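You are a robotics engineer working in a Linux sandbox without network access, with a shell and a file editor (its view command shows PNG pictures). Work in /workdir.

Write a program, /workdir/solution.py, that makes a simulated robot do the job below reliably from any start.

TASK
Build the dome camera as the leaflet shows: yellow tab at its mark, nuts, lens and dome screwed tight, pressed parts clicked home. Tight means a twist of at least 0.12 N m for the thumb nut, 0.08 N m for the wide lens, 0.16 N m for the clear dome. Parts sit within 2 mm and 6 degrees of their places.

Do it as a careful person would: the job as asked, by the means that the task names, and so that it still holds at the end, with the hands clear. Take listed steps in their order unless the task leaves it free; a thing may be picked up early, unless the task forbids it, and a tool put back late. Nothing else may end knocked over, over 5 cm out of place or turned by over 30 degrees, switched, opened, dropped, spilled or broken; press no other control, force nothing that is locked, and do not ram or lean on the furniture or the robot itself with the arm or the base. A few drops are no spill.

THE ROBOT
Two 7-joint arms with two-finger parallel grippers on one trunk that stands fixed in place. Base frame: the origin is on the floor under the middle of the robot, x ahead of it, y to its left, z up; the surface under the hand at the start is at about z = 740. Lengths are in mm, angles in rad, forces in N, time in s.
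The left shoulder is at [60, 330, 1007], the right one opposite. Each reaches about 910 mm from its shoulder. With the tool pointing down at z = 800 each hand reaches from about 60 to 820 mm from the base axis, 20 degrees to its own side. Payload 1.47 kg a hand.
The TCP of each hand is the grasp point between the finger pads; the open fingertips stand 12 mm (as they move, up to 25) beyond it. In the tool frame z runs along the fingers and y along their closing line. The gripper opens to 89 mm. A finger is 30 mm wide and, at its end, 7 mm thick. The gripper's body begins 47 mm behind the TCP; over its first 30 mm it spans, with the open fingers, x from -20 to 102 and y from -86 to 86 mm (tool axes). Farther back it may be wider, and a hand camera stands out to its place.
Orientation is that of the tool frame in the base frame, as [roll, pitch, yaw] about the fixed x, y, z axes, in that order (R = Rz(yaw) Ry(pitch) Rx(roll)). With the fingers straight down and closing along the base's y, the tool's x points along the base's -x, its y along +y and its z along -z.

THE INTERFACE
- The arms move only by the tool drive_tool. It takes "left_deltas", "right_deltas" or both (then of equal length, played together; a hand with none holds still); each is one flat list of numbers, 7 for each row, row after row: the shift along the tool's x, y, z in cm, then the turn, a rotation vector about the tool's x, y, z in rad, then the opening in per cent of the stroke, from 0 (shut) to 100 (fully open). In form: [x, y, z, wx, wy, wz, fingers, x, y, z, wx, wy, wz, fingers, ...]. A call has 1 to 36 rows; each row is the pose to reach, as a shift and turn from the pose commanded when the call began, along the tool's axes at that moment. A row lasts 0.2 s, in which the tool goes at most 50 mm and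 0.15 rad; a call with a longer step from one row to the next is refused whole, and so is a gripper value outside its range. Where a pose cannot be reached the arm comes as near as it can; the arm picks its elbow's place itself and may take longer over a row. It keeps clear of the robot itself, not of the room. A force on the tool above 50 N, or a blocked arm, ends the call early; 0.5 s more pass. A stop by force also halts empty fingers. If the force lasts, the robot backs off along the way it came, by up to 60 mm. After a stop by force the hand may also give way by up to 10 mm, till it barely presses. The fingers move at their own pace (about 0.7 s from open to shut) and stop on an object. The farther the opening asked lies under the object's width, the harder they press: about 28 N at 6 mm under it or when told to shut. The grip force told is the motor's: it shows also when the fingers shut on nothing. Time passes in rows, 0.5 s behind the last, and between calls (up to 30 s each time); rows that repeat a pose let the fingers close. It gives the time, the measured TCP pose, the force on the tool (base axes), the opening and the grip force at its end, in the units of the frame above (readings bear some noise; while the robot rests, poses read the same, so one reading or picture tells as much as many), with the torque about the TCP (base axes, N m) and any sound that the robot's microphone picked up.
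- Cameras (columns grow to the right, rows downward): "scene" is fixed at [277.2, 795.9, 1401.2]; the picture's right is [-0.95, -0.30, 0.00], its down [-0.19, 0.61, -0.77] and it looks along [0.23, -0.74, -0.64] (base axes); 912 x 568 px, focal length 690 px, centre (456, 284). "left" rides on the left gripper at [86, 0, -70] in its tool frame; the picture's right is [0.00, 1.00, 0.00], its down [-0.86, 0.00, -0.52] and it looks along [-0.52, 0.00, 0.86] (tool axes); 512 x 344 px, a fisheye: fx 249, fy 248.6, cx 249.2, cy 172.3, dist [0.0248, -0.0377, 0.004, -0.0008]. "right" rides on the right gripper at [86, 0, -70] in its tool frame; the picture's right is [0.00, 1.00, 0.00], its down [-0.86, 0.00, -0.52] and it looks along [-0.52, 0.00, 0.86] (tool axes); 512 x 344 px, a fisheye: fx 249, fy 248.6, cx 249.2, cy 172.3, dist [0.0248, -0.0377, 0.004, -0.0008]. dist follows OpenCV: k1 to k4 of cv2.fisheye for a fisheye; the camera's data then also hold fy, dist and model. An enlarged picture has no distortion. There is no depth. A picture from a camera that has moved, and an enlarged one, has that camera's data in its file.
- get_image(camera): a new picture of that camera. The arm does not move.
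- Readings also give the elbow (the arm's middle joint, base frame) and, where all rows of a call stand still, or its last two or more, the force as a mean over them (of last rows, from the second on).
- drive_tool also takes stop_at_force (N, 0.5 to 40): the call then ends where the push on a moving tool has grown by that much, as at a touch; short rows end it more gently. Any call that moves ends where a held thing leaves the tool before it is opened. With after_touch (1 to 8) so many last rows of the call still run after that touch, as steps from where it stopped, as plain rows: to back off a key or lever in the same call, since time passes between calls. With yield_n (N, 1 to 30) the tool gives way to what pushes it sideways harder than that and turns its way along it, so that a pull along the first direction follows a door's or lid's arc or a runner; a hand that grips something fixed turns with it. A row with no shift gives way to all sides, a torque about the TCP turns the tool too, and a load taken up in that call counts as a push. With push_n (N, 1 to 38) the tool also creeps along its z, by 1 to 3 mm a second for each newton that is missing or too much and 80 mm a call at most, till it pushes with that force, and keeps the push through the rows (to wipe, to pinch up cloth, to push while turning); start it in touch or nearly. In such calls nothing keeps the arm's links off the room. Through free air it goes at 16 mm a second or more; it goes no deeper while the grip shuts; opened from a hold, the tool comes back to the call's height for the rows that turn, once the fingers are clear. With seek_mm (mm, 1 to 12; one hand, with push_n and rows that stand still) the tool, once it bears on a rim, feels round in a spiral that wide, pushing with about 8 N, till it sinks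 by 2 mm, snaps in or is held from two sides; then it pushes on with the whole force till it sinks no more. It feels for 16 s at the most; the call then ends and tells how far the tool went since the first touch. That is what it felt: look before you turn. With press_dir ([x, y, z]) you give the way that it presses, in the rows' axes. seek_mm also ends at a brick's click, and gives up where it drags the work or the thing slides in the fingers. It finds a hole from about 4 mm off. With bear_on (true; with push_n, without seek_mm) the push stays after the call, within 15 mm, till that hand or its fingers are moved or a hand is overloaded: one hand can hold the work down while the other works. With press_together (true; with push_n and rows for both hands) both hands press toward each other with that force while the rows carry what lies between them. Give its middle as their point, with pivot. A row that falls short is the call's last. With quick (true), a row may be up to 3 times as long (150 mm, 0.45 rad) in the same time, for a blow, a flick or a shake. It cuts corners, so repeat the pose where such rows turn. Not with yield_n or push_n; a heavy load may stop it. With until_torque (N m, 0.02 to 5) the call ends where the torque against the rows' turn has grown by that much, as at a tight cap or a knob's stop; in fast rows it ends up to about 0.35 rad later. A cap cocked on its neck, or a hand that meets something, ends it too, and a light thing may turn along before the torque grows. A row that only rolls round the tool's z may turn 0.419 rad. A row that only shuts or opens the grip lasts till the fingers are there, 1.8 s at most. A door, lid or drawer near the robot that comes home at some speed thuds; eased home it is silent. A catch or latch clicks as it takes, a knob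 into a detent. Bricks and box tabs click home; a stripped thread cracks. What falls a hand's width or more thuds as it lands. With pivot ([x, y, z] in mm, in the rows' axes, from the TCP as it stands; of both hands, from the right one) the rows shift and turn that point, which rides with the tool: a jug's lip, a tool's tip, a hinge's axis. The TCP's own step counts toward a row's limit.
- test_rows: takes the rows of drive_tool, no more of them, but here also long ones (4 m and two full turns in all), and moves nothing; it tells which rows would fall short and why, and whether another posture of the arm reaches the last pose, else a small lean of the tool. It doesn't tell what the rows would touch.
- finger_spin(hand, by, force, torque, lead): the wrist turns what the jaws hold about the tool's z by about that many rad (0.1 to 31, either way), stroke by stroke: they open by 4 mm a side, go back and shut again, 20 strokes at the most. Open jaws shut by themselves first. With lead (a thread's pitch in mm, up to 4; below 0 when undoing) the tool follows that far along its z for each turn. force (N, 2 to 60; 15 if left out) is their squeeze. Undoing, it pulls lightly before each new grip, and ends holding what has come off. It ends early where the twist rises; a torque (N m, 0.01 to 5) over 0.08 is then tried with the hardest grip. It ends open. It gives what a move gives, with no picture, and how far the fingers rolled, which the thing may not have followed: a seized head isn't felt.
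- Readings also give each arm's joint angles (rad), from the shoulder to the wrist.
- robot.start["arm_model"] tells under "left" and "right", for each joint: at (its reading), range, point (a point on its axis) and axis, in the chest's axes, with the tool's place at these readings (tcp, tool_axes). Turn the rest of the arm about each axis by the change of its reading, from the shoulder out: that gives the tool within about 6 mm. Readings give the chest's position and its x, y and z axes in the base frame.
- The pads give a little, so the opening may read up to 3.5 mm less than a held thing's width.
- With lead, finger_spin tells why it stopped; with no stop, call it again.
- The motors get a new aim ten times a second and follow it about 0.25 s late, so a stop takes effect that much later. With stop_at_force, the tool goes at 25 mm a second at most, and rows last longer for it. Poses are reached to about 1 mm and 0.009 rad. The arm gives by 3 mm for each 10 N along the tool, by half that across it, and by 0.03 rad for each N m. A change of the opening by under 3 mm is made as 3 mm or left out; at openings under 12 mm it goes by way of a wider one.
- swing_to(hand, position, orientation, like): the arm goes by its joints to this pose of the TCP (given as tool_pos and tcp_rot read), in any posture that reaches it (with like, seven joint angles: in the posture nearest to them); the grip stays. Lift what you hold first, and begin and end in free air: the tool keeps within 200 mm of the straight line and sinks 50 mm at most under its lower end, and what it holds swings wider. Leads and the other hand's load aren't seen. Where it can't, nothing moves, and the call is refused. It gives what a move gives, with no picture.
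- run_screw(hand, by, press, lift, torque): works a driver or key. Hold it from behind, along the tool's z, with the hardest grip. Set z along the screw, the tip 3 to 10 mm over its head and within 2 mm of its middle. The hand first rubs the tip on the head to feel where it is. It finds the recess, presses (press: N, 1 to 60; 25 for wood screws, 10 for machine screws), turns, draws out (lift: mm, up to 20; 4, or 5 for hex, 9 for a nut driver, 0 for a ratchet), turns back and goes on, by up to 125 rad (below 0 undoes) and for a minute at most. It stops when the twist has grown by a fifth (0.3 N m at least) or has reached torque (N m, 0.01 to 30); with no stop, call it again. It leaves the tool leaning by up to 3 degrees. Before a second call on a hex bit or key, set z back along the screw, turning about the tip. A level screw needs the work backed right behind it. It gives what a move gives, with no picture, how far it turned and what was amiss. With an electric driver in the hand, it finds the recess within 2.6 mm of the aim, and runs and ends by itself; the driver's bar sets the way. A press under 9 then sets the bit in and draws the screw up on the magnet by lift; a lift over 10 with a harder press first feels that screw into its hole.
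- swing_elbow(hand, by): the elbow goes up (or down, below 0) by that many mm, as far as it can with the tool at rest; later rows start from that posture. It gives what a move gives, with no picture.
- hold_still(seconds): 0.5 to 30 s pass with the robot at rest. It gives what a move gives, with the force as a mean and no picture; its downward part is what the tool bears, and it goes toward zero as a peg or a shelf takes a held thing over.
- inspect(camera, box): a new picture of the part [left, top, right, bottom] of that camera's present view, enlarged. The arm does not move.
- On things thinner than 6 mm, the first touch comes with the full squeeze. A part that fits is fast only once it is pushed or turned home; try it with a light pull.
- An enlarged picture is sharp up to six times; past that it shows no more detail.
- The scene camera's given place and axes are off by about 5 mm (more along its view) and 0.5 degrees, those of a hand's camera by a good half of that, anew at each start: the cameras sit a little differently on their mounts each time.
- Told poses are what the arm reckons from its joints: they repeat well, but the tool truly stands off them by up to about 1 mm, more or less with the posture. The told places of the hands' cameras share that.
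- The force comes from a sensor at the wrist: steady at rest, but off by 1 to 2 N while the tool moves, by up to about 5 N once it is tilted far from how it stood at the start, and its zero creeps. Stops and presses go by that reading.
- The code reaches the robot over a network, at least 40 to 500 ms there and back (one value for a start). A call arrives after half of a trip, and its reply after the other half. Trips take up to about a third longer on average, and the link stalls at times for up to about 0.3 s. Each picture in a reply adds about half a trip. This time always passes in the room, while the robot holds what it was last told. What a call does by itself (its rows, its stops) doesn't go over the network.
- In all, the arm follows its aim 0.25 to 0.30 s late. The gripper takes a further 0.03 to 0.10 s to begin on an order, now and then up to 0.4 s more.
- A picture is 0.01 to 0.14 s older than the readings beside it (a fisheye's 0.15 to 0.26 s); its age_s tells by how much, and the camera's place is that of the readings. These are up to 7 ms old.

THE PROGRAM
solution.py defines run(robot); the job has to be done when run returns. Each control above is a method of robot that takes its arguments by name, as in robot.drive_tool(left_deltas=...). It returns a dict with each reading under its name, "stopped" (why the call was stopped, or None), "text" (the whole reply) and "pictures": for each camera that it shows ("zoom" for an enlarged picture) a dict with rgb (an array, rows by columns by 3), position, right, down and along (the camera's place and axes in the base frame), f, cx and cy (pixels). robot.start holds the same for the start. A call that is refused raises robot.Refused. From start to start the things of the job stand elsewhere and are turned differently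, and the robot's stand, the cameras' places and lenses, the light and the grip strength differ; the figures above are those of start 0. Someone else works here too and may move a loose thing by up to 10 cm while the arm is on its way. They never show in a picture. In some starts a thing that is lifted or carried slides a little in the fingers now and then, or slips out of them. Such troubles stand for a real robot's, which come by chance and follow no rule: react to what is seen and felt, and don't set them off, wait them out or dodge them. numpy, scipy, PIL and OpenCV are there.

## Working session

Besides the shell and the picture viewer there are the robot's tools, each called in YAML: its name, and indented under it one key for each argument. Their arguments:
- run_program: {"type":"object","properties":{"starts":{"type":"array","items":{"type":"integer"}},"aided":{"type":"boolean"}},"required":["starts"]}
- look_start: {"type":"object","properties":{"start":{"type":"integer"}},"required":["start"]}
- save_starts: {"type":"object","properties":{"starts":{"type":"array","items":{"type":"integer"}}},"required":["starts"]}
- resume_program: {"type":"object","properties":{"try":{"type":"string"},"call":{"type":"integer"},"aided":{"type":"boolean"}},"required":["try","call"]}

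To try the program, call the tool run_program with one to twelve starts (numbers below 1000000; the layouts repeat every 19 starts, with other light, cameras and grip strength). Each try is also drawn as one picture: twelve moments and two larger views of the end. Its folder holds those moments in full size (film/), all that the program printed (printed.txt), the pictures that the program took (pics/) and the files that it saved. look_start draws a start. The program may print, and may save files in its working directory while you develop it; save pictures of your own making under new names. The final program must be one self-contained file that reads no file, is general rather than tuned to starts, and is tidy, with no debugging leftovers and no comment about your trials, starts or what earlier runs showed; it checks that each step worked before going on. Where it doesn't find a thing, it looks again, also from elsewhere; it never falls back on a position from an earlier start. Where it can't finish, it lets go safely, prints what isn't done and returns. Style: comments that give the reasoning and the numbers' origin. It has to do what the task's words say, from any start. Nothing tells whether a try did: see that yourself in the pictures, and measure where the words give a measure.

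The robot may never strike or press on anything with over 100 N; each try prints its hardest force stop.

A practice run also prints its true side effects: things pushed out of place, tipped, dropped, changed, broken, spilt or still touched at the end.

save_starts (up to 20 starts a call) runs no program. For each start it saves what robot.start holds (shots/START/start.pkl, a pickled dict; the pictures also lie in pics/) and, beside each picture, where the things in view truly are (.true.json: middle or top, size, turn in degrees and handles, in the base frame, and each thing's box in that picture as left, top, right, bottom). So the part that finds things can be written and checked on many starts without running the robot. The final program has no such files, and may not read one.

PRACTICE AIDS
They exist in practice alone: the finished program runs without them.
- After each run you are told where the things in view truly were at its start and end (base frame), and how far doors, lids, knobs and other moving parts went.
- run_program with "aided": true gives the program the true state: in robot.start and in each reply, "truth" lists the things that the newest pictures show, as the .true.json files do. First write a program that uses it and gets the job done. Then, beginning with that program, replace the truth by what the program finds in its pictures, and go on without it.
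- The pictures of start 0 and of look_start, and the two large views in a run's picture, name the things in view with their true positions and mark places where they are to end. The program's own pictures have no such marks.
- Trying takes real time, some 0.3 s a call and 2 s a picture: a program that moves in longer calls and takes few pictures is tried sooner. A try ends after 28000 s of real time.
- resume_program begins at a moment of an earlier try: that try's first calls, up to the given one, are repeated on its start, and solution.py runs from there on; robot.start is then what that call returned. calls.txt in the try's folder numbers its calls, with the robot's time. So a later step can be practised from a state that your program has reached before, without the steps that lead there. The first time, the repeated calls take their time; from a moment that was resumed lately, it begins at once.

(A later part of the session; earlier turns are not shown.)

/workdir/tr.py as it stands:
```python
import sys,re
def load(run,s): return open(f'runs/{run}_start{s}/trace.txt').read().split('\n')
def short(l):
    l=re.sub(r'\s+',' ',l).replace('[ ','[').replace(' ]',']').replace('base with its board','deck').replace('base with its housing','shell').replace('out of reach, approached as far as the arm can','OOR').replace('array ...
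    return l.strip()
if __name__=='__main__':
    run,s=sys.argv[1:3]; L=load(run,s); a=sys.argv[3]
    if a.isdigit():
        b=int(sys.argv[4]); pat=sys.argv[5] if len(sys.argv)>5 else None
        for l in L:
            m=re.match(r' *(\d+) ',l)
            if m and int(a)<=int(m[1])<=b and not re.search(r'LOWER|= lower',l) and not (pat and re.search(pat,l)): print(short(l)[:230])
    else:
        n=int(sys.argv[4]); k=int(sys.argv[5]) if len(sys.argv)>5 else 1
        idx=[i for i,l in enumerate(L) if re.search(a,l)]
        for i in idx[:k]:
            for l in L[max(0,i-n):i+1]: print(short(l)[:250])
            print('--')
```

```bash
cd /workdir && for s in 84 90 91; do echo "== $s"; grep -n "TROUBLE\|HUNT\|END real" runs/047_start$s/trace.txt | cut -c1-260 | head -30; done; cat xlog.py
```

```text
== 84
174: 130  256.5   TROUBLE do the left hand was stopped on its way: stopped in row 18 (left hand): the held thing left the tool; the commanded pose is now the measured one
237: 190  394.9    HUNT spacer sleeve  [181, 183, 188, 190] levels [740] at [535.41 139.85 745.25] axis [0. 0. 1.] lean 0 sup 0.82 None cpu 4
1685:1088 2032.7   TROUBLE do the right hand was stopped on its way: stopped in row 5 (right hand): the held thing left the tool; the commanded pose is now the measured one
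1751:1171 2184.3   TROUBLE survey the base with its board is not to be seen
1818:1255 2355.3   TROUBLE survey the base with its board is not to be seen
1884:1338 2526.9   TROUBLE survey the base with its board is not to be seen
1954:1425 2700.5   TROUBLE survey the base with its board is not to be seen
2023:1511 2870.7   TROUBLE survey the base with its board is not to be seen
2027:1512 2891.6  END real 6827 cpu 386
== 90
282: 204  379.9    TROUBLE find_load the spacer sleeve is no longer in the hand
375: 304  620.7    HUNT spacer sleeve  [295, 297, 302, 304] levels [740, 743] at [560.64  33.58 747.08] axis [ 0.71 -0.69  0.12] lean 83 sup 0.49 None cpu 10
386: 312  645.5    TROUBLE find_fitted the spacer sleeve is not in its place
387: 312  645.5   TROUBLE do no spacer sleeve is to be seen
487: 419  892.0    HUNT spacer sleeve  [409, 411, 417, 419] levels [740] at [740.69  96.05 748.22] axis [0.64 0.12 0.76] lean 41 sup 0.56 None cpu 4
503: 428  918.0      TROUBLE close_on the fingers do not get round the part
517: 443  946.2    HUNT spacer sleeve  [434, 436, 441, 443] levels [740, 743] at [560.34  33.36 747.13] axis [ 0.71 -0.69  0.13] lean 82 sup 0.49 None cpu 14
584: 477 1037.4      TROUBLE find_work the base with its board is not where it was
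651: 541 1175.5    HUNT thumb nut  [534, 536, 539, 541] levels [748] at [527.02 172.72 753.75] axis [0. 0. 1.] lean 0 sup 0.64 None cpu 5
660: 551 1204.0    HUNT thumb nut  [545, 547, 549, 551] levels [740] at [439.47  65.48 745.75] axis [0. 0. 1.] lean 0 sup 0.72 None cpu 5
669: 561 1231.2    HUNT thumb nut  [554, 556, 559, 561] levels [748] at [511.94 289.03 753.75] axis [0. 0. 1.] lean 0 sup 0.65 None cpu 4
740: 604 1316.1       TROUBLE close_on the fingers do not get round the part
826: 673 1458.4    TROUBLE close_on the fingers do not get round the part
915: 745 1606.8    TROUBLE close_on the fingers do not get round the part
992: 810 1741.6    TROUBLE close_on the fingers do not get round the part
1065: 871 1874.0    TROUBLE close_on the fingers do not get round the part
1237: 997 2119.1     TROUBLE hold_down the holding hand finds no hold
1312:1058 2251.1       TROUBLE close_on the fingers do not get round the part
1390:1122 2380.1       TROUBLE close_on the fingers do not get round the part
2277:1670 3402.3    TROUBLE true_up the yellow tab is not at its mark
2380:1751 3550.4     TROUBLE close_on the fingers do not get round the part
2503:1847 3716.1  END real 7123 cpu 692
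== 91
132: 102  229.0   TROUBLE do the left hand was stopped on its way: stopped in row 9 (left hand): the held thing left the tool; the commanded pose is now the measured one
222: 199  480.8    HUNT spacer sleeve  [193, 195, 197, 199] levels [740] at [660.41  75.77 745.25] axis [0. 0. 1.] lean 0 sup 0.82 None cpu 3
241: 219  523.0    HUNT spacer sleeve  [207, 212, 214, 219] levels [740, 743] at [524.17 -47.36 748.5 ] axis [0. 0. 1.] lean 0 sup 0.91 None cpu 13
252: 223  547.3      TROUBLE close_on the fingers do not get round the part
265: 232  564.6    TROUBLE find_fitted the spacer sleeve is not in its place
324: 271  646.2    TROUBLE find_fitted the spacer sleeve is not in its place
325: 271  646.2   TROUBLE do no spacer sleeve is to be seen
416: 369  900.5    HUNT spacer sleeve  [361, 363, 366, 369] levels [740] at [743.32 135.84 748.24] axis [ 0.66 -0.06  0.75] lean 42 sup 0.34 None cpu 3
429: 379  921.0    TROUBLE find_fitted the spacer sleeve is not in its place
430: 379  921.0   TROUBLE do no spacer sleeve is to be seen
517: 468 1154.9    TROUBLE find_fitted the spacer sleeve is not in its place
518: 468 1154.9   TROUBLE do no spacer sleeve is to be seen
606: 558 1385.1    TROUBLE find_fitted the spacer sleeve is not in its place
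607: 558 1385.1   TROUBLE do no spacer sleeve is to be seen
697: 650 1617.9    TROUBLE find_fitted the spacer sleeve is not in its place
698: 650 1617.9   TROUBLE do no spacer sleeve is to be seen
790: 744 1843.6    TROUBLE find_fitted the spacer sleeve is not in its place
791: 744 1843.6   TROUBLE do no spacer sleeve is to be seen
797: 747 1852.9  END real 2829 cpu 661


# ---------------- development only: tracing ----------------
import time, pickle, os, traceback, json
np.set_printoptions(precision=2, suppress=True, linewidth=200)
_T=open('trace.txt','w',buffering=1); _S=dict(n=0,clock=0,depth=0,truth=[],link=None,fit=None,t0=time.time())
def log(*a): print('%4d %6.1f'%(_S['n'],_S['clock']),' '*_S['depth'],*a,file=_T)
_call0=Link.call
def _slouch(r,s):
    P=Pose(r[s+'_tool_pos'],Rotation.from_euler('xyz',r[s+'_tcp_rot']).as_matrix()); o=1 if s=='left' else -1
    return wrap(r[s+'_joint angles'][6]-o*(yaw_of(P)-heading(P.at-(60,330*o,0)))-math.pi)
def _call(self,name,**k):
    _S['n']+=1; _S['link']=self
    before=self.reading
    try: r=_call0(self,name,**k)
    except Trouble as e: log('. REFUSED',name,str(e)[:200]); raise
    if 'clock' in r: _S['clock']=r['clock']
    if r.get('truth'): _S['truth']=r['truth']
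    extra=' '.join(l for l in r['text'].split('\n') if not l.startswith(('left_','right_','chest','clock','left joints','right joints','stopped in','stops so','truth')))
    if name=='drive_tool':
        s='left' if 'left_deltas' in k else 'right'; o=' '.join('%s=%s'%(a[:5],b) for a,b in k.items() if not a.endswith('deltas') and a not in('press_dir','quick'))
        P=Pose(r[s+'_tool_pos'],Rotation.from_euler('xyz',r[s+'_tcp_rot']).as_matrix())
        log('.',s[0].upper(),len(k[s+'_deltas'])//7,P.at,'y%.2f l%.2f w%.2f s%.2f'%(yaw_of(P),P.lean,r[s+'_joint angles'][6],_slouch(r,s)),'g%.1f/%.0f'%(r[s+'_finger_gap'],r.get(s+'_gripper_force',0)),np.array(r[s+'_ft_force']),o or '',('STOP '+r['stopped'].split('; the comm')[0].replace('stopped in ','').replace('the force on the tool changed by as much as was asked','force').replace('the torque grew by the amount asked','torque').replace(' (%s hand)'%s,'')[:110]) if r['stopped'] else '',extra[:140])
    elif name=='swing_to': s=k['hand']; log('. SWING',s,np.array(before[s+'_joint angles']),'->',np.array(r[s+'_joint angles']),'want',np.array(k['like']),np.array(r[s+'_tool_pos'])-before[s+'_tool_pos'],r['stopped'] or '',extra[:100])
    elif name=='swing_elbow': s=k['hand']; log('. ELBOW',s,'%.2f -> %.2f'%(_slouch(before,s),_slouch(r,s)),np.array(r[s+'_tool_pos'])-before[s+'_tool_pos'],r['stopped'] or '',extra[:100])
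    elif 'heard' in extra: log('.',name,extra[-80:])
    return r
Link.call=_call
_view0=Hand.view; _V=open('views.jsonl','w',buffering=1)
def _view(self,box):
    v=_view0(self,box); v.n=_S['n']
    print(json.dumps(dict(n=v.n,side=self.side,gap=self.gap,cam=[v.camera.at.tolist(),v.camera.axes.tolist()],tool=[v.tool.at.tolist(),v.tool.axes.tolist()],truth=_S['truth'])),file=_V)
    return v
Hand.view=_view
_NAME={'base':'camera base','board':'round board','housing':'camera shell','base with its board':'camera base','base with its housing':'camera base'}
def _err(kind,p):
    c=[t for t in _S['truth'] if t['name']==_NAME.get(kind.name,kind.name) and 'centre' in t]
    if not c: return ''
    t=min(c,key=lambda t:apart(t['centre'],p.at))
    return 'true-fit %s yaw %.1f'%(np.r_[t['centre'][:2],t['foot_top_z'][0]]-p.at,math.degrees(wrap(math.radians(t['yaw'])-p.yaw)))
_settle0=settle
def settle(sights,pose,slack,*a,**k):
    f=_settle0(sights,pose,slack,*a,**k)
    if _S.get('kind'):
        kind=_S['kind'][-1]; pr=k.get('prior') or _S['exp'][-1]
        log('FIT',kind.name,'view',getattr(sights[0][0],'n','?'),f.pose.at,'yaw %.1f lean %.3f sup %.2f n %d'%(math.degrees(f.pose.yaw),f.pose.lean,f.support,f.count),'moved',f.pose.at-pr.at,'%.1f'%math.degrees(wrap(f.pose.yaw-pr.yaw)),_err(kind,f.pose))
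    return f
_S['kind']=[]; _S['exp']=[]
def _fmt(x):
    if isinstance(x,Hand): return x.side
    if isinstance(x,Step): return '%s@%s'%(x.kind.name,np.array(x.seat))
    if isinstance(x,Kind): return x.name
    if isinstance(x,Thing): return '%s%s'%(x.kind.name,x.pose.at.round())
    if isinstance(x,Plan): return 'Plan(%.1f %s %s y%.2f held%s lean%.2f -> %s)'%(x.cost,x.hand.side,_fmt(x.thing),x.start.yaw,x.grip.held.at,x.grip.held.lean,x.goal and (x.goal.at,round(x.goal.yaw,2)))
    if isinstance(x,Pose): return '%s y%.1f'%(x.at,math.degrees(x.yaw))
    if isinstance(x,Hold): return ''
    if isinstance(x,(float,np.floating)): return '%.3f'%x
    if isinstance(x,list): return '[%d]'%len(x)
    return str(x)
def _wrap(cls,name,ctx=None):
    f0=getattr(cls,name)
    def f(self,*a,**k):
        if not ctx or name=='find_fitted': log(name.upper(),*map(_fmt,a))
        if ctx: c=ctx(self,*a); _S['kind'].append(c[0]); _S['exp'].append(c[1])
        _S['depth']+=1
        try: r=f0(self,*a,**k)
        except Trouble as e:
            if not hasattr(e,'logged'): log('TROUBLE',name,e); e.logged=True
            raise
        finally:
            _S['depth']-=1
            if ctx: _S['kind'].pop(); _S['exp'].pop()
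        if r is not None and (not ctx or name=='find_fitted'): log('=',name,_fmt(r))
        return r
    setattr(cls,name,f)
for _n in 'survey pick put_down relay withdraw close_on recover stand_up examine grasp'.split(): _wrap(Worker,_n)
for _n in 'stand_card present insert press_home true_up run_down hold_down tighten do'.split(): _wrap(Builder,_n)
_wrap(Worker,'find_work',lambda s,h,*a:(s.bench.stage,s.bench.work))
_wrap(Worker,'find_part',lambda s,h,t,p:(t.kind,p))
_wrap(Worker,'find_load',lambda s,h:(h.load.kind,h.pose*h.load.held))
_wrap(Builder,'find_fitted',lambda s,h,st,*a:(st.kind,s.bench.work*Pose(st.seat)))
_wrap(Hand,'lower')
_tw0=Hand.twist
def _tw(self,p):
    r=_tw0(self,p); log('twist %.3f'%r); return r
Hand.twist=_tw
_mf0=mount_from_fingers
def mount_from_fingers(v):
    r=_mf0(v); log('CAL',r[0].at,'sup %.2f'%r[1]); return r
_learn0=Bench.learn
def _learn(self,views,due):
    m=_learn0(self,views,due)
    log('LEARN',len(views),'missing',[k.name for k in m],'work',self.work and (self.work.at,round(self.work.yaw,2)),'leaflet',[(l.pose.at[0].round(),round(l.pose.yaw,2)) for l in self.leaflet],'trays',len(self.trays))
    log('  ',' '.join('%s%s%.2f'%(t.kind.name.split()[-1]+('(st)' if t.kind is CARD else ''),t.pose.at[:2].round(),t.score) for t in self.loose))
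    return m
Bench.learn=_learn
_hunt0=hunt
def hunt(views,part,spots):
    t0=time.process_time(); t=_hunt0(views,part,spots)
    c=[x for x in _S['truth'] if x['name']==_NAME.get(part.name,part.name) and 'centre' in x]; mid=t.kind.middle(t.pose)
    c=min(c,key=lambda x:apart(x['centre'],mid)) if c else None
    log('HUNT',part.name,'flat' if t.kind is FLAT_CARD else '',[v.n for v in views],'levels',[round(r[0,2]) for r in spots],'at',mid,'axis',t.pose.axes[:,2],'lean %.0f sup %.2f'%(math.degrees(t.pose.lean),t.score),c and ('true-fit %s tilt %s'%(c['centre']-mid,c['tilt'])),'cpu %.0f'%(time.process_time()-t0))
    with open('hunts.pkl','ab') as f: pickle.dump(dict(part=part.name,views=[v.n for v in views],spots=spots,truth=_S['truth']),f)
    return t
_run0=run
def run(robot):
    try: _run0(robot)
    except Exception as e: log(traceback.format_exc()); print('CRASH',repr(e))
    finally: log('END real %.0f cpu %.0f'%(time.time()-_S['t0'],time.process_time()))
```

```bash
cd /workdir && python3 tr.py 047 91 84 275 | cut -c1-210 | grep -v "^[0-9]* [0-9.]* \. [LR] .* g88" | head -90
```

```text
84 189.1 . R 3 [559.1 -13. 806.2] y-0.26 l0.00 w-2.24 s0.08 g12.9/28 [0.6 -0.1 -0.2]
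85 190.7 . R 4 [559.8 -12.7 795.2] y-0.26 l0.00 w-2.23 s0.08 g12.9/28 [0.4 -0.3 0.2] stop_=4
86 192.1 . R 3 [559.8 -12.9 796.1] y-0.26 l0.00 w-2.23 s0.08 g12.9/28 [0.6 -0.3 -0.1]
87 193.5 . R 3 [559.2 -13. 795.4] y-0.26 l0.00 w-2.23 s0.08 g12.9/28 [0.4 -0.3 -0.1]
88 194.8 . R 3 [559.9 -12.5 796.5] y-0.25 l0.00 w-2.24 s0.08 g12.9/28 [0.3 -0.4 0.1]
89 196.6 . R 21 [560. -12.6 792.8] y-0.25 l0.00 w-2.24 s0.08 g12.9/28 [0.5 -0.1 0.] stop_=4 STOP row 4: force
90 201.0 . R 18 [558.9 -12.7 775.7] y-0.26 l0.00 w-2.23 s0.09 g12.9/28 [-0.3 -0.8 3.6] stop_=6
90 201.0 = insert True
91 202.6 . R 1 [558.9 -12.8 775.8] y-0.26 l0.00 w-2.23 s0.09 g20.7/0 [0.9 -0.2 0.3]
92 204.6 . R 6 [558.9 -12.6 825.2] y-0.26 l0.00 w-2.23 s0.08 g20.7/0 [0.4 0.1 -0.1]
92 204.6 FIND_FITTED right spacer sleeve@[0. 37.5 4.6]
93 206.4 . R 5 [592.7 -22.3 826.5] y-0.26 l0.00 w-2.28 s0.08 g20.7/0 [0.4 -0.1 -0.1]
94 206.4 FIT base view 94 [559.23 -50.15 739.61] yaw -0.2 lean 0.001 sup 0.86 n 419 moved [0.37 -0.03 0.39] -0.2
95 206.4 FIT spacer sleeve view 95 [559.21 -12.93 742.65] yaw -0.2 lean 0.005 sup 0.82 n 125 moved [0.35 -0.31 -1.17] -0.2
95 206.4 = find_fitted [-0.12 -0.28 -1.56] y0.0
95 206.4 DO spacer sleeve@[-29.55 -23.1 4.6] 0
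95 206.4 PICK Plan(20.6 left spacer sleeve[463. -61. 740.] y1.31 held[0. 0. 29.84] lean0.00 -> ([529.62, -73.17, 746.61]), 1.31))
96 214.8 . R 16 [380.1 -379.1 980.7] y-1.86 l0.00 w-1.38 s0.06 g20.7/0 [0.8 0.1 0.]
97 220.0 . L 20 [463.5 -61. 826.9] y1.31 l0.00 w-1.06 s0.01 g21.8/0 [-0.1 -0.4 -0.2]
98 220.0 FIT spacer sleeve view 98 [463.07 -60.42 739.99] yaw 75.0 lean 0.000 sup 1.00 n 125 moved [-0.36 0.54 -0.19] -0.0
98 220.0 GRASP Plan(20.6 left spacer sleeve[463. -61. 740.] y1.31 held[0. 0. 29.84] lean0.00 -> ([529.62, -73.17, 746.61]), 1.31)) [463.07 -60.42 739.99] y75.0
98 220.0 CLOSE_ON left [463.07 -60.42 769.83] y-105.0 13
99 221.7 . L 2 [463.4 -59.6 826.7] y1.31 l0.00 w-1.06 s0.00 g21.8/0 [0. -0.5 -0.2]
100 225.1 . L 13 [462.9 -60.4 770.1] y1.31 l0.01 w-1.04 s0.02 g21.8/0 [0. -0.1 -0.1] stop_=4
101 226.5 . L 1 [463. -60.3 770.3] y1.31 l0.01 w-1.04 s0.02 g12.9/28 [-0.1 -0.1 0.2]
102 229.0 . L 10 [538.6 -39.1 805.7] y1.30 l0.00 w-1.18 s0.01 g0.0/23 [0.2 0. -0.2] STOP row 9: the held thing left the tool
102 229.0 TROUBLE do the left hand was stopped on its way: stopped in row 9 (left hand): the held thing left the tool; the commanded pose is now the measured one
102 229.0 WITHDRAW
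103 230.0 . L 1 [538.6 -39.1 805.8] y1.30 l0.00 w-1.18 s0.01 g0.0/22 [-0.2 -0.5 -0.2]
104 231.8 . L 5 [538.2 -39.1 850.8] y1.30 l0.00 w-1.17 s0.01 g0.0/23 [0.2 -0.5 -0.2]
105 235.6 . L 15 [380.1 379.8 980.] y2.59 l0.00 w-0.55 s0.16 g0.0/23 [0.1 -0.3 0.2]
105 235.6 SURVEY spacer sleeve
112 249.2 . SWING left [0.99 0.03 -0.53 2.03 0.01 1.08 -2.69] -> [0.99 0.03 -0.53 2.03 0.01 1.08 -2.69] want [0.46 0.02 -0. 2.03 -0. 1.08 -2.68] [0. 0. 0.]
117 256.5 . SWING left [0.67 0.6 -0.48 1.27 0.27 1.33 -2.95] -> [0.35 0.56 -0.01 1.27 0. 1.31 -2.8] want [0.34 0.56 -0. 1.3 -0. 1.29 -2.8] [0.3 -0.3 0.2]
147 310.2 LEARN 12 missing ['spacer sleeve'] work ([559.95, -50.97, 740.09]), 0.0) leaflet [((733.0), -0.09)] trays 2
147 310.2 liner[402. -29.]0.81 dome[607. -276.]0.69 seal[379. -171.]0.91 card[424. 299.]0.73 capsule[474. 104.]0.94 housing[558. -405.]0.90 nut[448. 212.]0.87 nut[523. 146.]0.85 nut[454. -103.]0.86 lens[331. -2
186 413.7 LEARN 24 missing ['spacer sleeve'] work ([559.95, -50.97, 740.09]), 0.0) leaflet [((733.0), -0.09)] trays 2
186 413.7 seal[380. -170.]0.96 capsule[474. 104.]0.94 housing[557. -404.]0.92 nut[524. 145.]0.87 nut[454. -103.]0.86 nut[448. 212.]0.87 liner[402. -29.]0.81 card[426. 298.]0.76 lens[331. -291.]0.71 dome[607. -2
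189 449.3 FIT base view 189 [558.93 -50.55 739.75] yaw 0.1 lean 0.002 sup 0.88 n 431 moved [-1.02 0.42 -0.35] 0.1
189 449.3 FIT base view 189 [558.93 -50.55 739.74] yaw 0.1 lean 0.001 sup 0.87 n 431 moved [-1.01 0.42 -0.35] 0.1
189 449.3 FIT base view 189 [558.98 -50.54 739.7] yaw 13.0 lean 0.001 sup 0.57 n 431 moved [-0.97 0.44 -0.39] 13.0
189 449.3 FIT base view 189 [558.95 -50.55 739.8] yaw 54.7 lean 0.001 sup 0.51 n 431 moved [-0.99 0.42 -0.3] 54.7
189 449.3 FIT base view 189 [558.94 -50.55 739.77] yaw 85.9 lean 0.001 sup 0.55 n 431 moved [-1. 0.43 -0.33] 85.9
189 449.3 FIT base view 189 [558.93 -50.54 739.82] yaw 128.4 lean 0.001 sup 0.72 n 431 moved [-1.02 0.43 -0.28] 128.4
189 449.3 FIT base view 189 [558.95 -50.52 739.81] yaw 140.8 lean 0.001 sup 0.54 n 431 moved [-0.99 0.45 -0.28] 140.7
189 449.3 FIT base view 189 [558.96 -50.53 739.77] yaw 167.2 lean 0.001 sup 0.51 n 431 moved [-0.99 0.44 -0.32] 167.2
189 449.3 FIT base view 189 [558.97 -50.52 739.73] yaw -146.1 lean 0.001 sup 0.52 n 431 moved [-0.98 0.45 -0.37] -146.1
189 449.3 FIT base view 189 [558.95 -50.53 739.72] yaw -128.0 lean 0.002 sup 0.68 n 431 moved [-0.99 0.44 -0.37] -128.0
189 449.3 FIT base view 189 [558.97 -50.56 739.73] yaw -103.7 lean 0.001 sup 0.66 n 431 moved [-0.98 0.41 -0.36] -103.7
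189 449.3 FIT base view 189 [558.98 -50.56 739.69] yaw -42.1 lean 0.001 sup 0.66 n 431 moved [-0.97 0.41 -0.4] -42.2
189 449.3 FIT base view 189 [558.98 -50.55 739.7] yaw -41.9 lean 0.001 sup 0.65 n 431 moved [-0.96 0.42 -0.4] -41.9
189 449.3 RECOVER spacer sleeve@[-29.55 -23.1 4.6]
189 449.3 EXAMINE spacer sleeve [660.02 76.36 740.08] 12
199 480.8 HUNT spacer sleeve [193, 195, 197, 199] levels [740] at [660.41 75.77 745.25] axis [0. 0. 1.] lean 0 sup 0.82 None cpu 3
199 480.8 = examine spacer sleeve[660. 76. 740.]
199 480.8 EXAMINE spacer sleeve [519.15 -44.75 775.39] 32
203 493.0 . SWING left [0.56 -0.63 -0.58 2.43 -0.35 1.28 1.79] -> [-0.16 -0.52 0.01 2.44 0. 1.22 1.46] want [-0.15 -0.51 0. 2.47 -0. 1.18 1.46] [-0.1 -0.2 -0.3]
210 509.1 . SWING right [-0.06 0.47 0.68 1.92 -0.37 0.88 1.06] -> [0.55 0.37 0.01 1.93 0. 0.84 0.8] want [0.56 0.4 0. 1.94 0.01 0.8 0.8] [0.6 -0.2 0.9]
217 521.8 . SWING right [0.06 0.45 0.55 1.92 -0.3 0.86 -2.09] -> [0.53 0.39 0.03 1.92 -0.01 0.83 -2.29] want [0.56 0.4 0. 1.93 0. 0.81 -2.3] [0.4 0.4 0.1]
219 523.0 HUNT spacer sleeve [207, 212, 214, 219] levels [740, 743] at [524.17 -47.36 748.5] axis [0. 0. 1.] lean 0 sup 0.91 None cpu 13
219 523.0 = examine spacer sleeve[524. -47. 743.]
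219 523.0 STAND_UP spacer sleeve[524. -47. 743.]
220 541.3 . R 14 [524. -47.2 827.1] y-1.62 l0.01 w-1.05 s-0.08 g20.7/0 [0.8 0.1 -0.1]
220 541.3 GRASP Plan(145.6 right spacer sleeve[524. -47. 743.] y1.51 held[0. 0. 26.84] lean0.00 -> ([470., -20., 740.]), 1.57)) [524.17 -47.36 743.25] y86.7
220 541.3 CLOSE_ON right [524.17 -47.36 770.09] y86.7 13.000
221 542.5 . R 2 [524.4 -48.1 827.] y-1.63 l0.00 w-1.04 s-0.07 g20.7/0 [0.6 0.1 0.3]
222 545.9 . R 13 [523.9 -47.2 776.2] y-1.63 l0.00 w-1.05 s-0.09 g20.7/0 [0.5 -0.4 0.9] stop_=4 STOP row 13: force
223 547.3 . R 3 [524.2 -47.2 776.2] y-1.63 l0.00 w-1.05 s-0.09 g20.7/1 [0.7 0.2 0.8] stop_=6 STOP row 3: force
223 547.3 TROUBLE close_on the fingers do not get round the part
223 547.3 WITHDRAW
224 548.5 . R 1 [524.2 -47.3 776.1] y-1.63 l0.00 w-1.05 s-0.09 g28.9/0 [1.2 0.5 0.3]
225 550.3 . R 5 [524.4 -47.4 821.2] y-1.63 l0.00 w-1.03 s-0.07 g28.9/0 [1. 0.1 0.1]
226 553.8 . R 13 [379.4 -380.5 978.4] y-2.75 l0.01 w-0.34 s0.22 g28.9/0 [0.9 0. -0.2]
227 555.3 . SWING right [0.34 -0.57 -0.43 2.48 -0.24 1.19 -0.34] -> [-0.15 -0.52 -0.01 2.49 0. 1.16 -0.56] want [-0.16 -0.52 -0. 2.49 0.01 1.17 -0.56] [-0.2 -0.4 -0.2]
227 555.3 DO spacer sleeve@[-29.55 -23.1 4.6] 0
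229 562.8 FIND_FITTED right spacer sleeve@[-29.55 -23.1 4.6] 0.500
231 564.6 FIT base view 231 [558.81 -50.63 739.86] yaw 0.2 lean 0.001 sup 0.89 n 431 moved [-0.12 -0.08 0.11] 0.0
232 564.6 FIT spacer sleeve view 232 [529.08 -73.86 743.02] yaw 0.2 lean 0.001 sup 0.21 n 125 moved [-0.36 -0.13 -1.33] 0.0
232 564.6 TROUBLE find_fitted the spacer sleeve is not in its place
232 564.6 PICK Plan(21.6 left spacer sleeve[660. 76. 740.] y0.46 held[8. 0. 29.84] lean0.00 -> ([529.32, -73.81, 746.86]), 0.26))
234 579.1 . L 23 [543. 177.1 875.3] y1.85 l0.00 w-0.96 s0.02 g20.7/0 [-0.1 0.1 -0.4]
235 582.6 . L 14 [616.9 83.7 827.5] y0.46 l0.01 w-2.13 s0.13 g20.7/0 [-0.1 0.3 -0.5]
236 584.6 . L 6 [667.2 79.5 827.3] y0.45 l0.01 w-2.17 s0.13 g20.7/0 [-0.1 0.4 -0.6]
237 584.6 FIT spacer sleeve view 237 [660.29 76.05 739.92] yaw 26.2 lean 0.000 sup 1.00 n 125 moved [-0.12 0.28 -0.08] -0.0
237 584.6 GRASP Plan(21.6 left spacer sleeve[660. 76. 740.] y0.46 held[8. 0. 29.84] lean0.00 -> ([529.32, -73.81, 746.86]), 0.26)) [660.29 76.05 739.92] y26.2
237 584.6 CLOSE_ON left [667.47 79.58 769.77] y-153.8 13
238 586.4 . L 2 [667.9 79.7 827.] y0.46 l0.01 w-2.17 s0.12 g20.7/0 [-0.5 0.3 -0.4]
239 589.8 . L 13 [667.5 80.3 770.4] y0.45 l0.01 w-2.17 s0.13 g20.7/0 [-0.2 -0.1 -0.6] stop_=4
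240 591.3 . L 3 [667.6 78.6 769.8] y0.45 l0.00 w-2.17 s0.13 g20.7/0 [0.2 0.2 -0.6]
241 592.7 . L 3 [667.7 80. 769.3] y0.46 l0.01 w-2.17 s0.12 g20.7/0 [0. 0.1 -0.5]
```

```bash
cd /workdir && python3 tr.py 047 90 190 480 | cut -c1-230 | grep -v "^[0-9]* [0-9.]* \. [LR] .* g88" | head -120
```

```text
190 356.4 . L 3 [575.6 -29.9 796.8] y1.06 l0.00 w-1.34 s0.13 g0.0/22 [0.1 -0.3 0.]
191 359.0 . L 21 [575.8 -29.9 788.8] y1.06 l0.00 w-1.34 s0.13 g0.0/22 [-0.1 -0.4 0.4] stop_=4 STOP row 10: force
192 360.7 . L 14 [575.8 -29.8 788.8] y1.06 l0.00 w-1.34 s0.13 g0.0/23 [-0.6 -0.1 0.6] stop_=6 STOP row 5: force
193 362.0 . L 3 [575.8 -30.1 795.7] y1.06 l0.00 w-1.34 s0.13 g0.0/23 [-0.4 -0.3 -0.3]
194 363.2 . L 3 [576.9 -30. 795.7] y1.07 l0.00 w-1.33 s0.13 g0.0/22 [-0.3 -0.3 -0.1]
195 365.8 . L 20 [577.2 -30.6 788.9] y1.07 l0.00 w-1.33 s0.13 g0.0/24 [-0.6 0.2 0.6] stop_=4 STOP row 10: force
196 367.5 . L 14 [577. -30.5 788.9] y1.07 l0.00 w-1.33 s0.13 g0.0/23 [-0.6 0. 0.7] stop_=6 STOP row 5: force
197 368.8 . L 3 [576.4 -30.4 796.2] y1.07 l0.00 w-1.33 s0.13 g0.0/22 [-0.3 -0.6 0.]
198 370.0 . L 3 [578.3 -29.2 795.4] y1.06 l0.00 w-1.34 s0.13 g0.0/23 [-0.3 -0.4 -0.2]
199 371.3 . L 3 [577.2 -30.1 795.8] y1.07 l0.00 w-1.33 s0.13 g0.0/23 [-0.1 -0.5 -0.1]
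200 372.6 . L 3 [577.7 -29. 796.1] y1.06 l0.00 w-1.34 s0.13 g0.0/23 [-0.5 -0.3 0.1]
201 375.1 . L 20 [577.9 -30.1 789.1] y1.06 l0.00 w-1.34 s0.13 g0.0/23 [-0.7 -0.1 0.4] stop_=4 STOP row 9: force
202 376.8 . L 15 [578. -30.2 789.1] y1.06 l0.00 w-1.34 s0.13 g0.0/23 [-0.6 -0.3 0.7] stop_=6 STOP row 5: force
203 378.0 . L 3 [578. -30. 795.5] y1.06 l0.00 w-1.34 s0.13 g0.0/23 [-0.2 -0.1 -0.2]
203 378.0 = insert False
204 379.9 . L 6 [593.6 2.3 805.8] y1.07 l0.00 w-1.39 s0.13 g0.0/23 [-0.4 -0.4 -0.2]
204 379.9 TROUBLE find_load the spacer sleeve is no longer in the hand
204 379.9 WITHDRAW
205 380.9 . L 1 [593.6 2.3 805.9] y1.07 l0.00 w-1.39 s0.13 g0.0/22 [-0.4 -0.5 0.]
206 382.5 . L 5 [593.5 2. 851.1] y1.07 l0.00 w-1.40 s0.12 g0.0/23 [-0.3 -0.6 -0.2]
207 386.2 . L 15 [379.8 380.8 978.7] y2.34 l0.01 w-0.95 s0.01 g0.0/23 [-0.2 -0.7 -0.1]
207 386.2 SURVEY spacer sleeve
231 429.8 . SWING right [1.11 -0.45 -0.42 2.46 -0.19 1.11 -2.33] -> [0.66 -0.41 -0.01 2.46 0. 1.09 -2.5] want [0.65 -0.41 -0. 2.46 0.01 1.09 -2.5] [0.1 -0.3 0.2]
247 453.7 LEARN 12 missing ['spacer sleeve'] work ([599.33, 1.81, 740.14]), -1.55) leaflet [((760.0), 0.2)] trays 2
247 453.7 capsule[502. 246.]0.93 nut[438. 67.]0.82 card[511. -19.]0.82 seal[480. -391.]0.90 nut[526. 173.]0.87 housing[616. -307.]0.87 nut[511. 288.]0.81 dome[592. -196.]0.71 lens[492. -316.]0.70 liner[492. -175.]0.71 ring[398. -4
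286 551.2 LEARN 24 missing ['spacer sleeve'] work ([599.33, 1.81, 740.14]), -1.55) leaflet [((760.0), 0.2)] trays 2
286 551.2 seal[481. -390.]0.93 capsule[502. 246.]0.93 nut[526. 174.]0.89 nut[440. 66.]0.90 nut[511. 289.]0.84 housing[616. -307.]0.87 card[511. -19.]0.82 liner[492. -174.]0.74 dome[592. -196.]0.73 lens[492. -316.]0.70 ring[398. -4
291 593.4 . SWING left [0.19 0.73 0.48 1.45 -0.36 1.04 -2.39] -> [0.54 0.68 0.01 1.46 -0.01 1. -2.59] want [0.55 0.69 0. 1.47 0. 0.98 -2.6] [0.6 -0.2 0.]
293 594.5 FIT base view 293 [599.15 0.97 739.78] yaw -88.7 lean 0.001 sup 0.87 n 431 moved [-0.18 -0.84 -0.36] -0.1
293 594.5 FIT base view 293 [599.16 0.97 739.78] yaw -88.8 lean 0.001 sup 0.88 n 431 moved [-0.17 -0.84 -0.36] -0.1
293 594.5 FIT base view 293 [599.14 0.98 739.74] yaw -75.7 lean 0.001 sup 0.61 n 431 moved [-0.19 -0.83 -0.4] 12.9
293 594.5 FIT base view 293 [599.14 0.99 739.76] yaw -13.2 lean 0.001 sup 0.63 n 431 moved [-0.19 -0.82 -0.38] 75.5
293 594.5 FIT base view 293 [599.14 0.98 739.81] yaw 8.1 lean 0.002 sup 0.68 n 431 moved [-0.19 -0.83 -0.33] 96.8
293 594.5 FIT base view 293 [599.13 0.98 739.78] yaw 39.1 lean 0.001 sup 0.77 n 431 moved [-0.2 -0.83 -0.36] 127.8
293 594.5 FIT base view 293 [599.13 0.98 739.79] yaw 48.5 lean 0.001 sup 0.64 n 431 moved [-0.2 -0.82 -0.35] 137.1
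293 594.5 FIT base view 293 [599.14 1. 739.75] yaw 108.9 lean 0.001 sup 0.59 n 431 moved [-0.19 -0.81 -0.39] -162.5
293 594.5 FIT base view 293 [599.15 0.97 739.75] yaw 136.0 lean 0.001 sup 0.68 n 431 moved [-0.18 -0.84 -0.39] -135.4
293 594.5 FIT base view 293 [599.15 0.96 739.75] yaw 143.2 lean 0.000 sup 0.74 n 431 moved [-0.18 -0.85 -0.39] -128.1
293 594.5 FIT base view 293 [599.15 0.97 739.72] yaw 167.0 lean 0.001 sup 0.69 n 431 moved [-0.18 -0.84 -0.42] -104.3
293 594.5 FIT base view 293 [599.15 1. 739.69] yaw -141.6 lean 0.001 sup 0.66 n 431 moved [-0.18 -0.81 -0.45] -52.9
293 594.5 FIT base view 293 [599.15 0.98 739.73] yaw -120.1 lean 0.001 sup 0.60 n 431 moved [-0.18 -0.83 -0.41] -31.4
293 594.5 RECOVER spacer sleeve@[29.55 -23.1 4.6]
293 594.5 EXAMINE spacer sleeve [582.36 18.68 775.63] 32
300 615.7 . SWING left [1.02 0.68 -0.62 1.57 0.45 1.03 0.54] -> [0.54 0.58 -0.01 1.59 0.01 0.96 0.8] want [0.54 0.61 0. 1.6 0. 0.93 0.8] [-0.4 0.1 -0.2]
304 620.7 HUNT spacer sleeve [295, 297, 302, 304] levels [740, 743] at [560.64 33.58 747.08] axis [0.71 -0.69 0.12] lean 83 sup 0.49 None cpu 10
304 620.7 DO spacer sleeve@[29.55 -23.1 4.6] 0
308 642.7 . SWING left [0.1 0.78 0.63 1.43 -0.48 1.1 -2.33] -> [0.52 0.67 0.04 1.44 -0.02 1.03 -2.58] want [0.55 0.7 0. 1.46 0.01 0.99 -2.6] [0.1 0.4 0.4]
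309 643.8 FIND_FITTED left spacer sleeve@[29.55 -23.1 4.6] 0.500
311 645.5 FIT base view 311 [599.2 0.77 739.86] yaw -88.5 lean 0.000 sup 0.87 n 431 moved [0.05 -0.2 0.07] 0.2
312 645.5 FIT spacer sleeve view 312 [576.98 -29.2 743.5] yaw -88.5 lean 0.001 sup 0.47 n 125 moved [0.28 -0.12 -0.89] 0.2
312 645.5 TROUBLE find_fitted the spacer sleeve is not in its place
312 645.5 TROUBLE do no spacer sleeve is to be seen
312 645.5 WITHDRAW
315 654.2 SURVEY spacer sleeve
332 680.8 . SWING left [0.34 -0.12 -0.53 2.18 -0.06 1.07 -2.94] -> [-0.2 -0.1 -0.01 2.17 0.01 1.07 -3.] want [-0.21 -0.1 -0. 2.18 0.01 1.07 -3.] [0.3 0.4 -0.2]
354 716.0 LEARN 12 missing ['spacer sleeve'] work ([599.34, 2.13, 740.05]), -1.55) leaflet [((760.0), 0.2)] trays 2
354 716.0 capsule[502. 246.]0.93 nut[438. 65.]0.81 card[511. -19.]0.82 liner[492. -175.]0.75 seal[481. -391.]0.90 housing[617. -308.]0.86 nut[511. 290.]0.84 nut[525. 173.]0.81 dome[592. -197.]0.71 lens[492. -316.]0.70 ring[398. -4
359 753.8 . SWING left [0.09 -0.03 0.64 2.09 0.02 1.07 -2.42] -> [0.41 -0.03 0.32 2.09 0.01 1.07 -2.41] want [0.74 -0.03 -0. 2.09 0. 1.07 -2.41] [0. 0.1 -0.3]
380 790.1 . SWING right [0.17 -0.02 0.56 2.09 0.02 1.08 -2.41] -> [0.17 -0.02 0.56 2.09 0.02 1.08 -2.41] want [0.74 -0.02 -0. 2.09 0. 1.08 -2.4] [-0.1 0. -0.1]
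385 796.7 . SWING right [0.17 0.48 0.49 1.46 -0.23 1.26 -2.45] -> [0.52 0.43 0.03 1.47 -0.01 1.24 -2.59] want [0.55 0.44 0. 1.48 0. 1.22 -2.59] [0.2 -0.7 0.2]
396 816.2 . SWING right [-0.03 -0.29 -0.45 2.33 -0.14 1.07 -2.88] -> [-0.53 -0.26 0.02 2.33 0. 1.06 -3.] want [-0.51 -0.26 -0. 2.33 0. 1.06 -3.] [-0.1 -0.4 -0.1]
400 821.8 LEARN 24 missing [] work ([599.34, 2.13, 740.05]), -1.55) leaflet [((760.0), 0.2)] trays 2
400 821.8 seal[480. -391.]0.93 capsule[502. 246.]0.93 nut[440. 66.]0.89 nut[526. 174.]0.87 nut[511. 289.]0.86 housing[616. -307.]0.86 card[511. -19.]0.82 liner[492. -175.]0.75 dome[592. -196.]0.71 lens[492. -316.]0.70 ring[398. -4
405 864.0 . SWING left [0.19 0.74 0.49 1.45 -0.38 1.05 -2.39] -> [0.53 0.68 0.02 1.46 -0.02 1.01 -2.58] want [0.55 0.69 -0. 1.46 -0. 0.99 -2.6] [0. 0. 0.]
407 865.1 FIT base view 407 [598.77 0.49 739.57] yaw -88.7 lean 0.001 sup 0.89 n 431 moved [-0.57 -1.65 -0.48] -0.1
407 865.1 FIT base view 407 [598.78 0.48 739.55] yaw -88.7 lean 0.001 sup 0.87 n 431 moved [-0.56 -1.65 -0.5] -0.1
407 865.1 FIT base view 407 [598.76 0.51 739.55] yaw -75.7 lean 0.001 sup 0.62 n 431 moved [-0.58 -1.62 -0.5] 12.9
407 865.1 FIT base view 407 [598.75 0.5 739.56] yaw -13.1 lean 0.001 sup 0.62 n 431 moved [-0.59 -1.63 -0.49] 75.6
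407 865.1 FIT base view 407 [598.77 0.5 739.57] yaw 7.8 lean 0.001 sup 0.68 n 431 moved [-0.58 -1.64 -0.48] 96.5
407 865.1 FIT base view 407 [598.76 0.5 739.55] yaw 39.1 lean 0.001 sup 0.74 n 431 moved [-0.58 -1.63 -0.5] 127.8
407 865.1 FIT base view 407 [598.76 0.49 739.58] yaw 44.3 lean 0.001 sup 0.65 n 431 moved [-0.58 -1.64 -0.46] 133.0
407 865.1 FIT base view 407 [598.76 0.51 739.5] yaw 108.6 lean 0.001 sup 0.62 n 431 moved [-0.58 -1.62 -0.55] -162.7
407 865.1 FIT base view 407 [598.78 0.53 739.5] yaw 137.4 lean 0.001 sup 0.61 n 431 moved [-0.56 -1.61 -0.55] -133.9
407 865.1 FIT base view 407 [598.78 0.48 739.53] yaw 143.2 lean 0.000 sup 0.76 n 431 moved [-0.57 -1.65 -0.52] -128.1
407 865.1 FIT base view 407 [598.78 0.49 739.48] yaw 167.0 lean 0.001 sup 0.65 n 431 moved [-0.56 -1.64 -0.57] -104.3
407 865.1 FIT base view 407 [598.77 0.51 739.49] yaw -142.1 lean 0.001 sup 0.60 n 431 moved [-0.57 -1.62 -0.56] -53.4
407 865.1 FIT base view 407 [598.75 0.44 739.55] yaw -101.2 lean 0.002 sup 0.59 n 431 moved [-0.6 -1.69 -0.5] -12.5
407 865.1 RECOVER spacer sleeve@[29.55 -23.1 4.6]
407 865.1 EXAMINE spacer sleeve [730.57 100.43 739.93] 12
415 887.0 . SWING left [0.85 0.77 -0.67 1.44 0.5 1.1 0.57] -> [0.39 0.65 -0.01 1.46 0.01 1.03 0.84] want [0.38 0.68 -0. 1.48 -0. 0.98 0.85] [0.5 0. 0.7]
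419 892.0 HUNT spacer sleeve [409, 411, 417, 419] levels [740] at [740.69 96.05 748.22] axis [0.64 0.12 0.76] lean 41 sup 0.56 None cpu 4
419 892.0 = examine spacer sleeve[737. 95. 744.]
419 892.0 STAND_UP spacer sleeve[737. 95. 744.]
420 902.5 . L 23 [629.6 82.5 827.9] y2.21 l0.00 w-0.41 s0.11 g20.9/0 [-0.6 -0.6 -0.4]
421 906.9 . L 19 [618.7 72.1 827.5] y0.19 l0.00 w-2.24 s0.28 g20.9/0 [-0.3 -0.6 -0.5]
422 909.0 . L 7 [729.5 93.5 826.4] y0.18 l0.00 w-2.46 s0.16 g20.9/0 [-0.3 -0.4 -0.5]
423 910.1 . L 2 [729.9 93.5 836.6] y0.18 l0.00 w-2.46 s0.15 g20.9/0 [-0.5 -0.8 -0.3]
424 911.6 . SWING left [0.14 1.14 0.53 0.73 -0.48 1.36 -2.46] -> [0.33 1.09 0.03 0.74 -0.02 1.31 -2.62] want [0.34 1.09 0. 0.76 0. 1.29 -2.62] [-0.4 -0.1 0.]
425 912.7 . L 2 [730. 93.6 826.9] y0.18 l0.01 w-2.61 s0.01 g20.9/0 [-0.3 -0.5 -0.4]
425 912.7 GRASP Plan(125.1 left spacer sleeve[737. 95. 744.] y0.19 held[-7.62 -0. 24.29] lean0.71 -> ([526.7 , 69.12, 744.23]), 0.26)) [737.34 95.41 744.23] y10.7
425 912.7 CLOSE_ON left [729.85 94. 768.52] y-169.3 13.000
426 913.8 . L 2 [729.8 93.7 826.8] y0.19 l0.01 w-2.60 s0.01 g20.9/0 [-0.4 -0.5 -0.4]
427 916.8 . L 13 [729. 93.5 778.6] y0.18 l0.00 w-2.61 s0.01 g20.9/0 [-0.8 -0.7 -0.4] stop_=4 STOP row 12: force
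428 918.0 . L 4 [728.8 93.9 777.6] y0.18 l0.00 w-2.61 s0.01 g20.9/0 [0. -0.5 -0.2] stop_=6 STOP row 3: force
428 918.0 TROUBLE close_on the fingers do not get round the part
428 918.0 WITHDRAW
429 919.0 . L 1 [729.9 94.8 778.6] y0.18 l0.01 w-2.61 s0.01 g28.8/0 [-0.7 -0.7 -0.4]
430 920.7 . L 5 [729.4 94.2 823.5] y0.18 l0.01 w-2.61 s0.01 g28.8/0 [-0.6 -0.5 -0.5]
431 922.7 . L 6 [646.8 77.7 827.3] y0.18 l0.00 w-2.52 s0.03 g28.8/0 [-0.4 -0.8 -0.5]
432 926.4 . L 15 [379.3 379.2 980.4] y1.72 l0.00 w-1.46 s0.11 g28.8/0 [-0.6 -0.8 -0.4]
432 926.4 EXAMINE spacer sleeve [582.36 18.68 775.63] 32
439 941.2 . SWING left [0.92 0.65 -0.48 1.58 0.34 0.99 0.6] -> [0.54 0.6 -0. 1.59 -0.01 0.96 0.81] want [0.54 0.61 -0. 1.6 -0. 0.93 0.8] [-0.1 -0.5 0.]
443 946.2 HUNT spacer sleeve [434, 436, 441, 443] levels [740, 743] at [560.34 33.36 747.13] axis [0.71 -0.69 0.13] lean 82 sup 0.49 None cpu 14
443 946.2 DO spacer sleeve@[29.55 -23.1 4.6] 0
447 972.3 . SWING left [0.1 0.78 0.63 1.42 -0.48 1.1 -2.32] -> [0.52 0.67 0.04 1.45 -0.02 1.03 -2.57] want [0.55 0.69 0. 1.46 0. 0.99 -2.59] [-0.1 -0.8 -0.3]
448 973.3 FIND_FITTED left spacer sleeve@[29.55 -23.1 4.6] 0.500
450 975.0 FIT base view 450 [599.14 0.62 739.96] yaw -88.6 lean 0.000 sup 0.85 n 431 moved [0.37 0.14 0.39] 0.2
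451 975.0 FIT spacer sleeve view 451 [576.85 -29.73 743.86] yaw -88.6 lean 0.001 sup 0.54 n 125 moved [0.52 -0.17 -0.31] 0.2
451 975.0 = find_fitted [0.24 0.06 -0.7] y-0.0
451 975.0 DO board@[0 0 15] 0
451 975.0 PICK Plan(0.1 left board[618. 310. 749.] y-1.27 held[0. 0. 38.95] lean0.00 -> ([599.14, 0.62, 754.96]), -1.55))
452 994.2 . L 23 [617.2 309.1 826.1] y2.91 l0.00 w-0.45 s-0.25 g40.5/0 [-0.4 -0.4 -0.2]
453 995.3 . L 2 [617.7 308.6 838.4] y2.91 l0.00 w-0.43 s-0.23 g40.5/0 [-0.5 -0.6 -0.4]
454 996.9 . SWING left [0.55 0.51 -0.58 1.83 0.35 0.9 -0.43] -> [0.04 0.44 0. 1.84 0. 0.87 -0.2] want [0.04 0.46 0. 1.86 0. 0.83 -0.2] [0.3 -0.1 0.]
455 998.0 . L 2 [617.1 309. 826.] y2.91 l0.01 w-0.20 s-0.00 g40.5/0 [-0.3 -0.5 -0.4]
456 998.0 FIT board view 456 [618.68 308.46 747.53] yaw -73.2 lean 0.001 sup 0.90 n 434 moved [1.09 -1.41 -1.17] -0.1
456 998.0 FIT board view 456 [618.67 308.46 747.51] yaw -73.2 lean 0.000 sup 0.89 n 434 moved [1.08 -1.41 -1.19] -0.2
456 998.0 FIT board view 456 [618.79 308.44 747.6] yaw -42.8 lean 0.001 sup 0.64 n 400 moved [1.19 -1.43 -1.09] 30.2
456 998.0 FIT board view 456 [618.83 308.48 747.59] yaw -14.9 lean 0.001 sup 0.55 n 434 moved [1.23 -1.39 -1.1] 58.2
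456 998.0 FIT board view 456 [618.8 308.49 747.62] yaw 30.8 lean 0.001 sup 0.62 n 430 moved [1.21 -1.37 -1.08] 103.8
```

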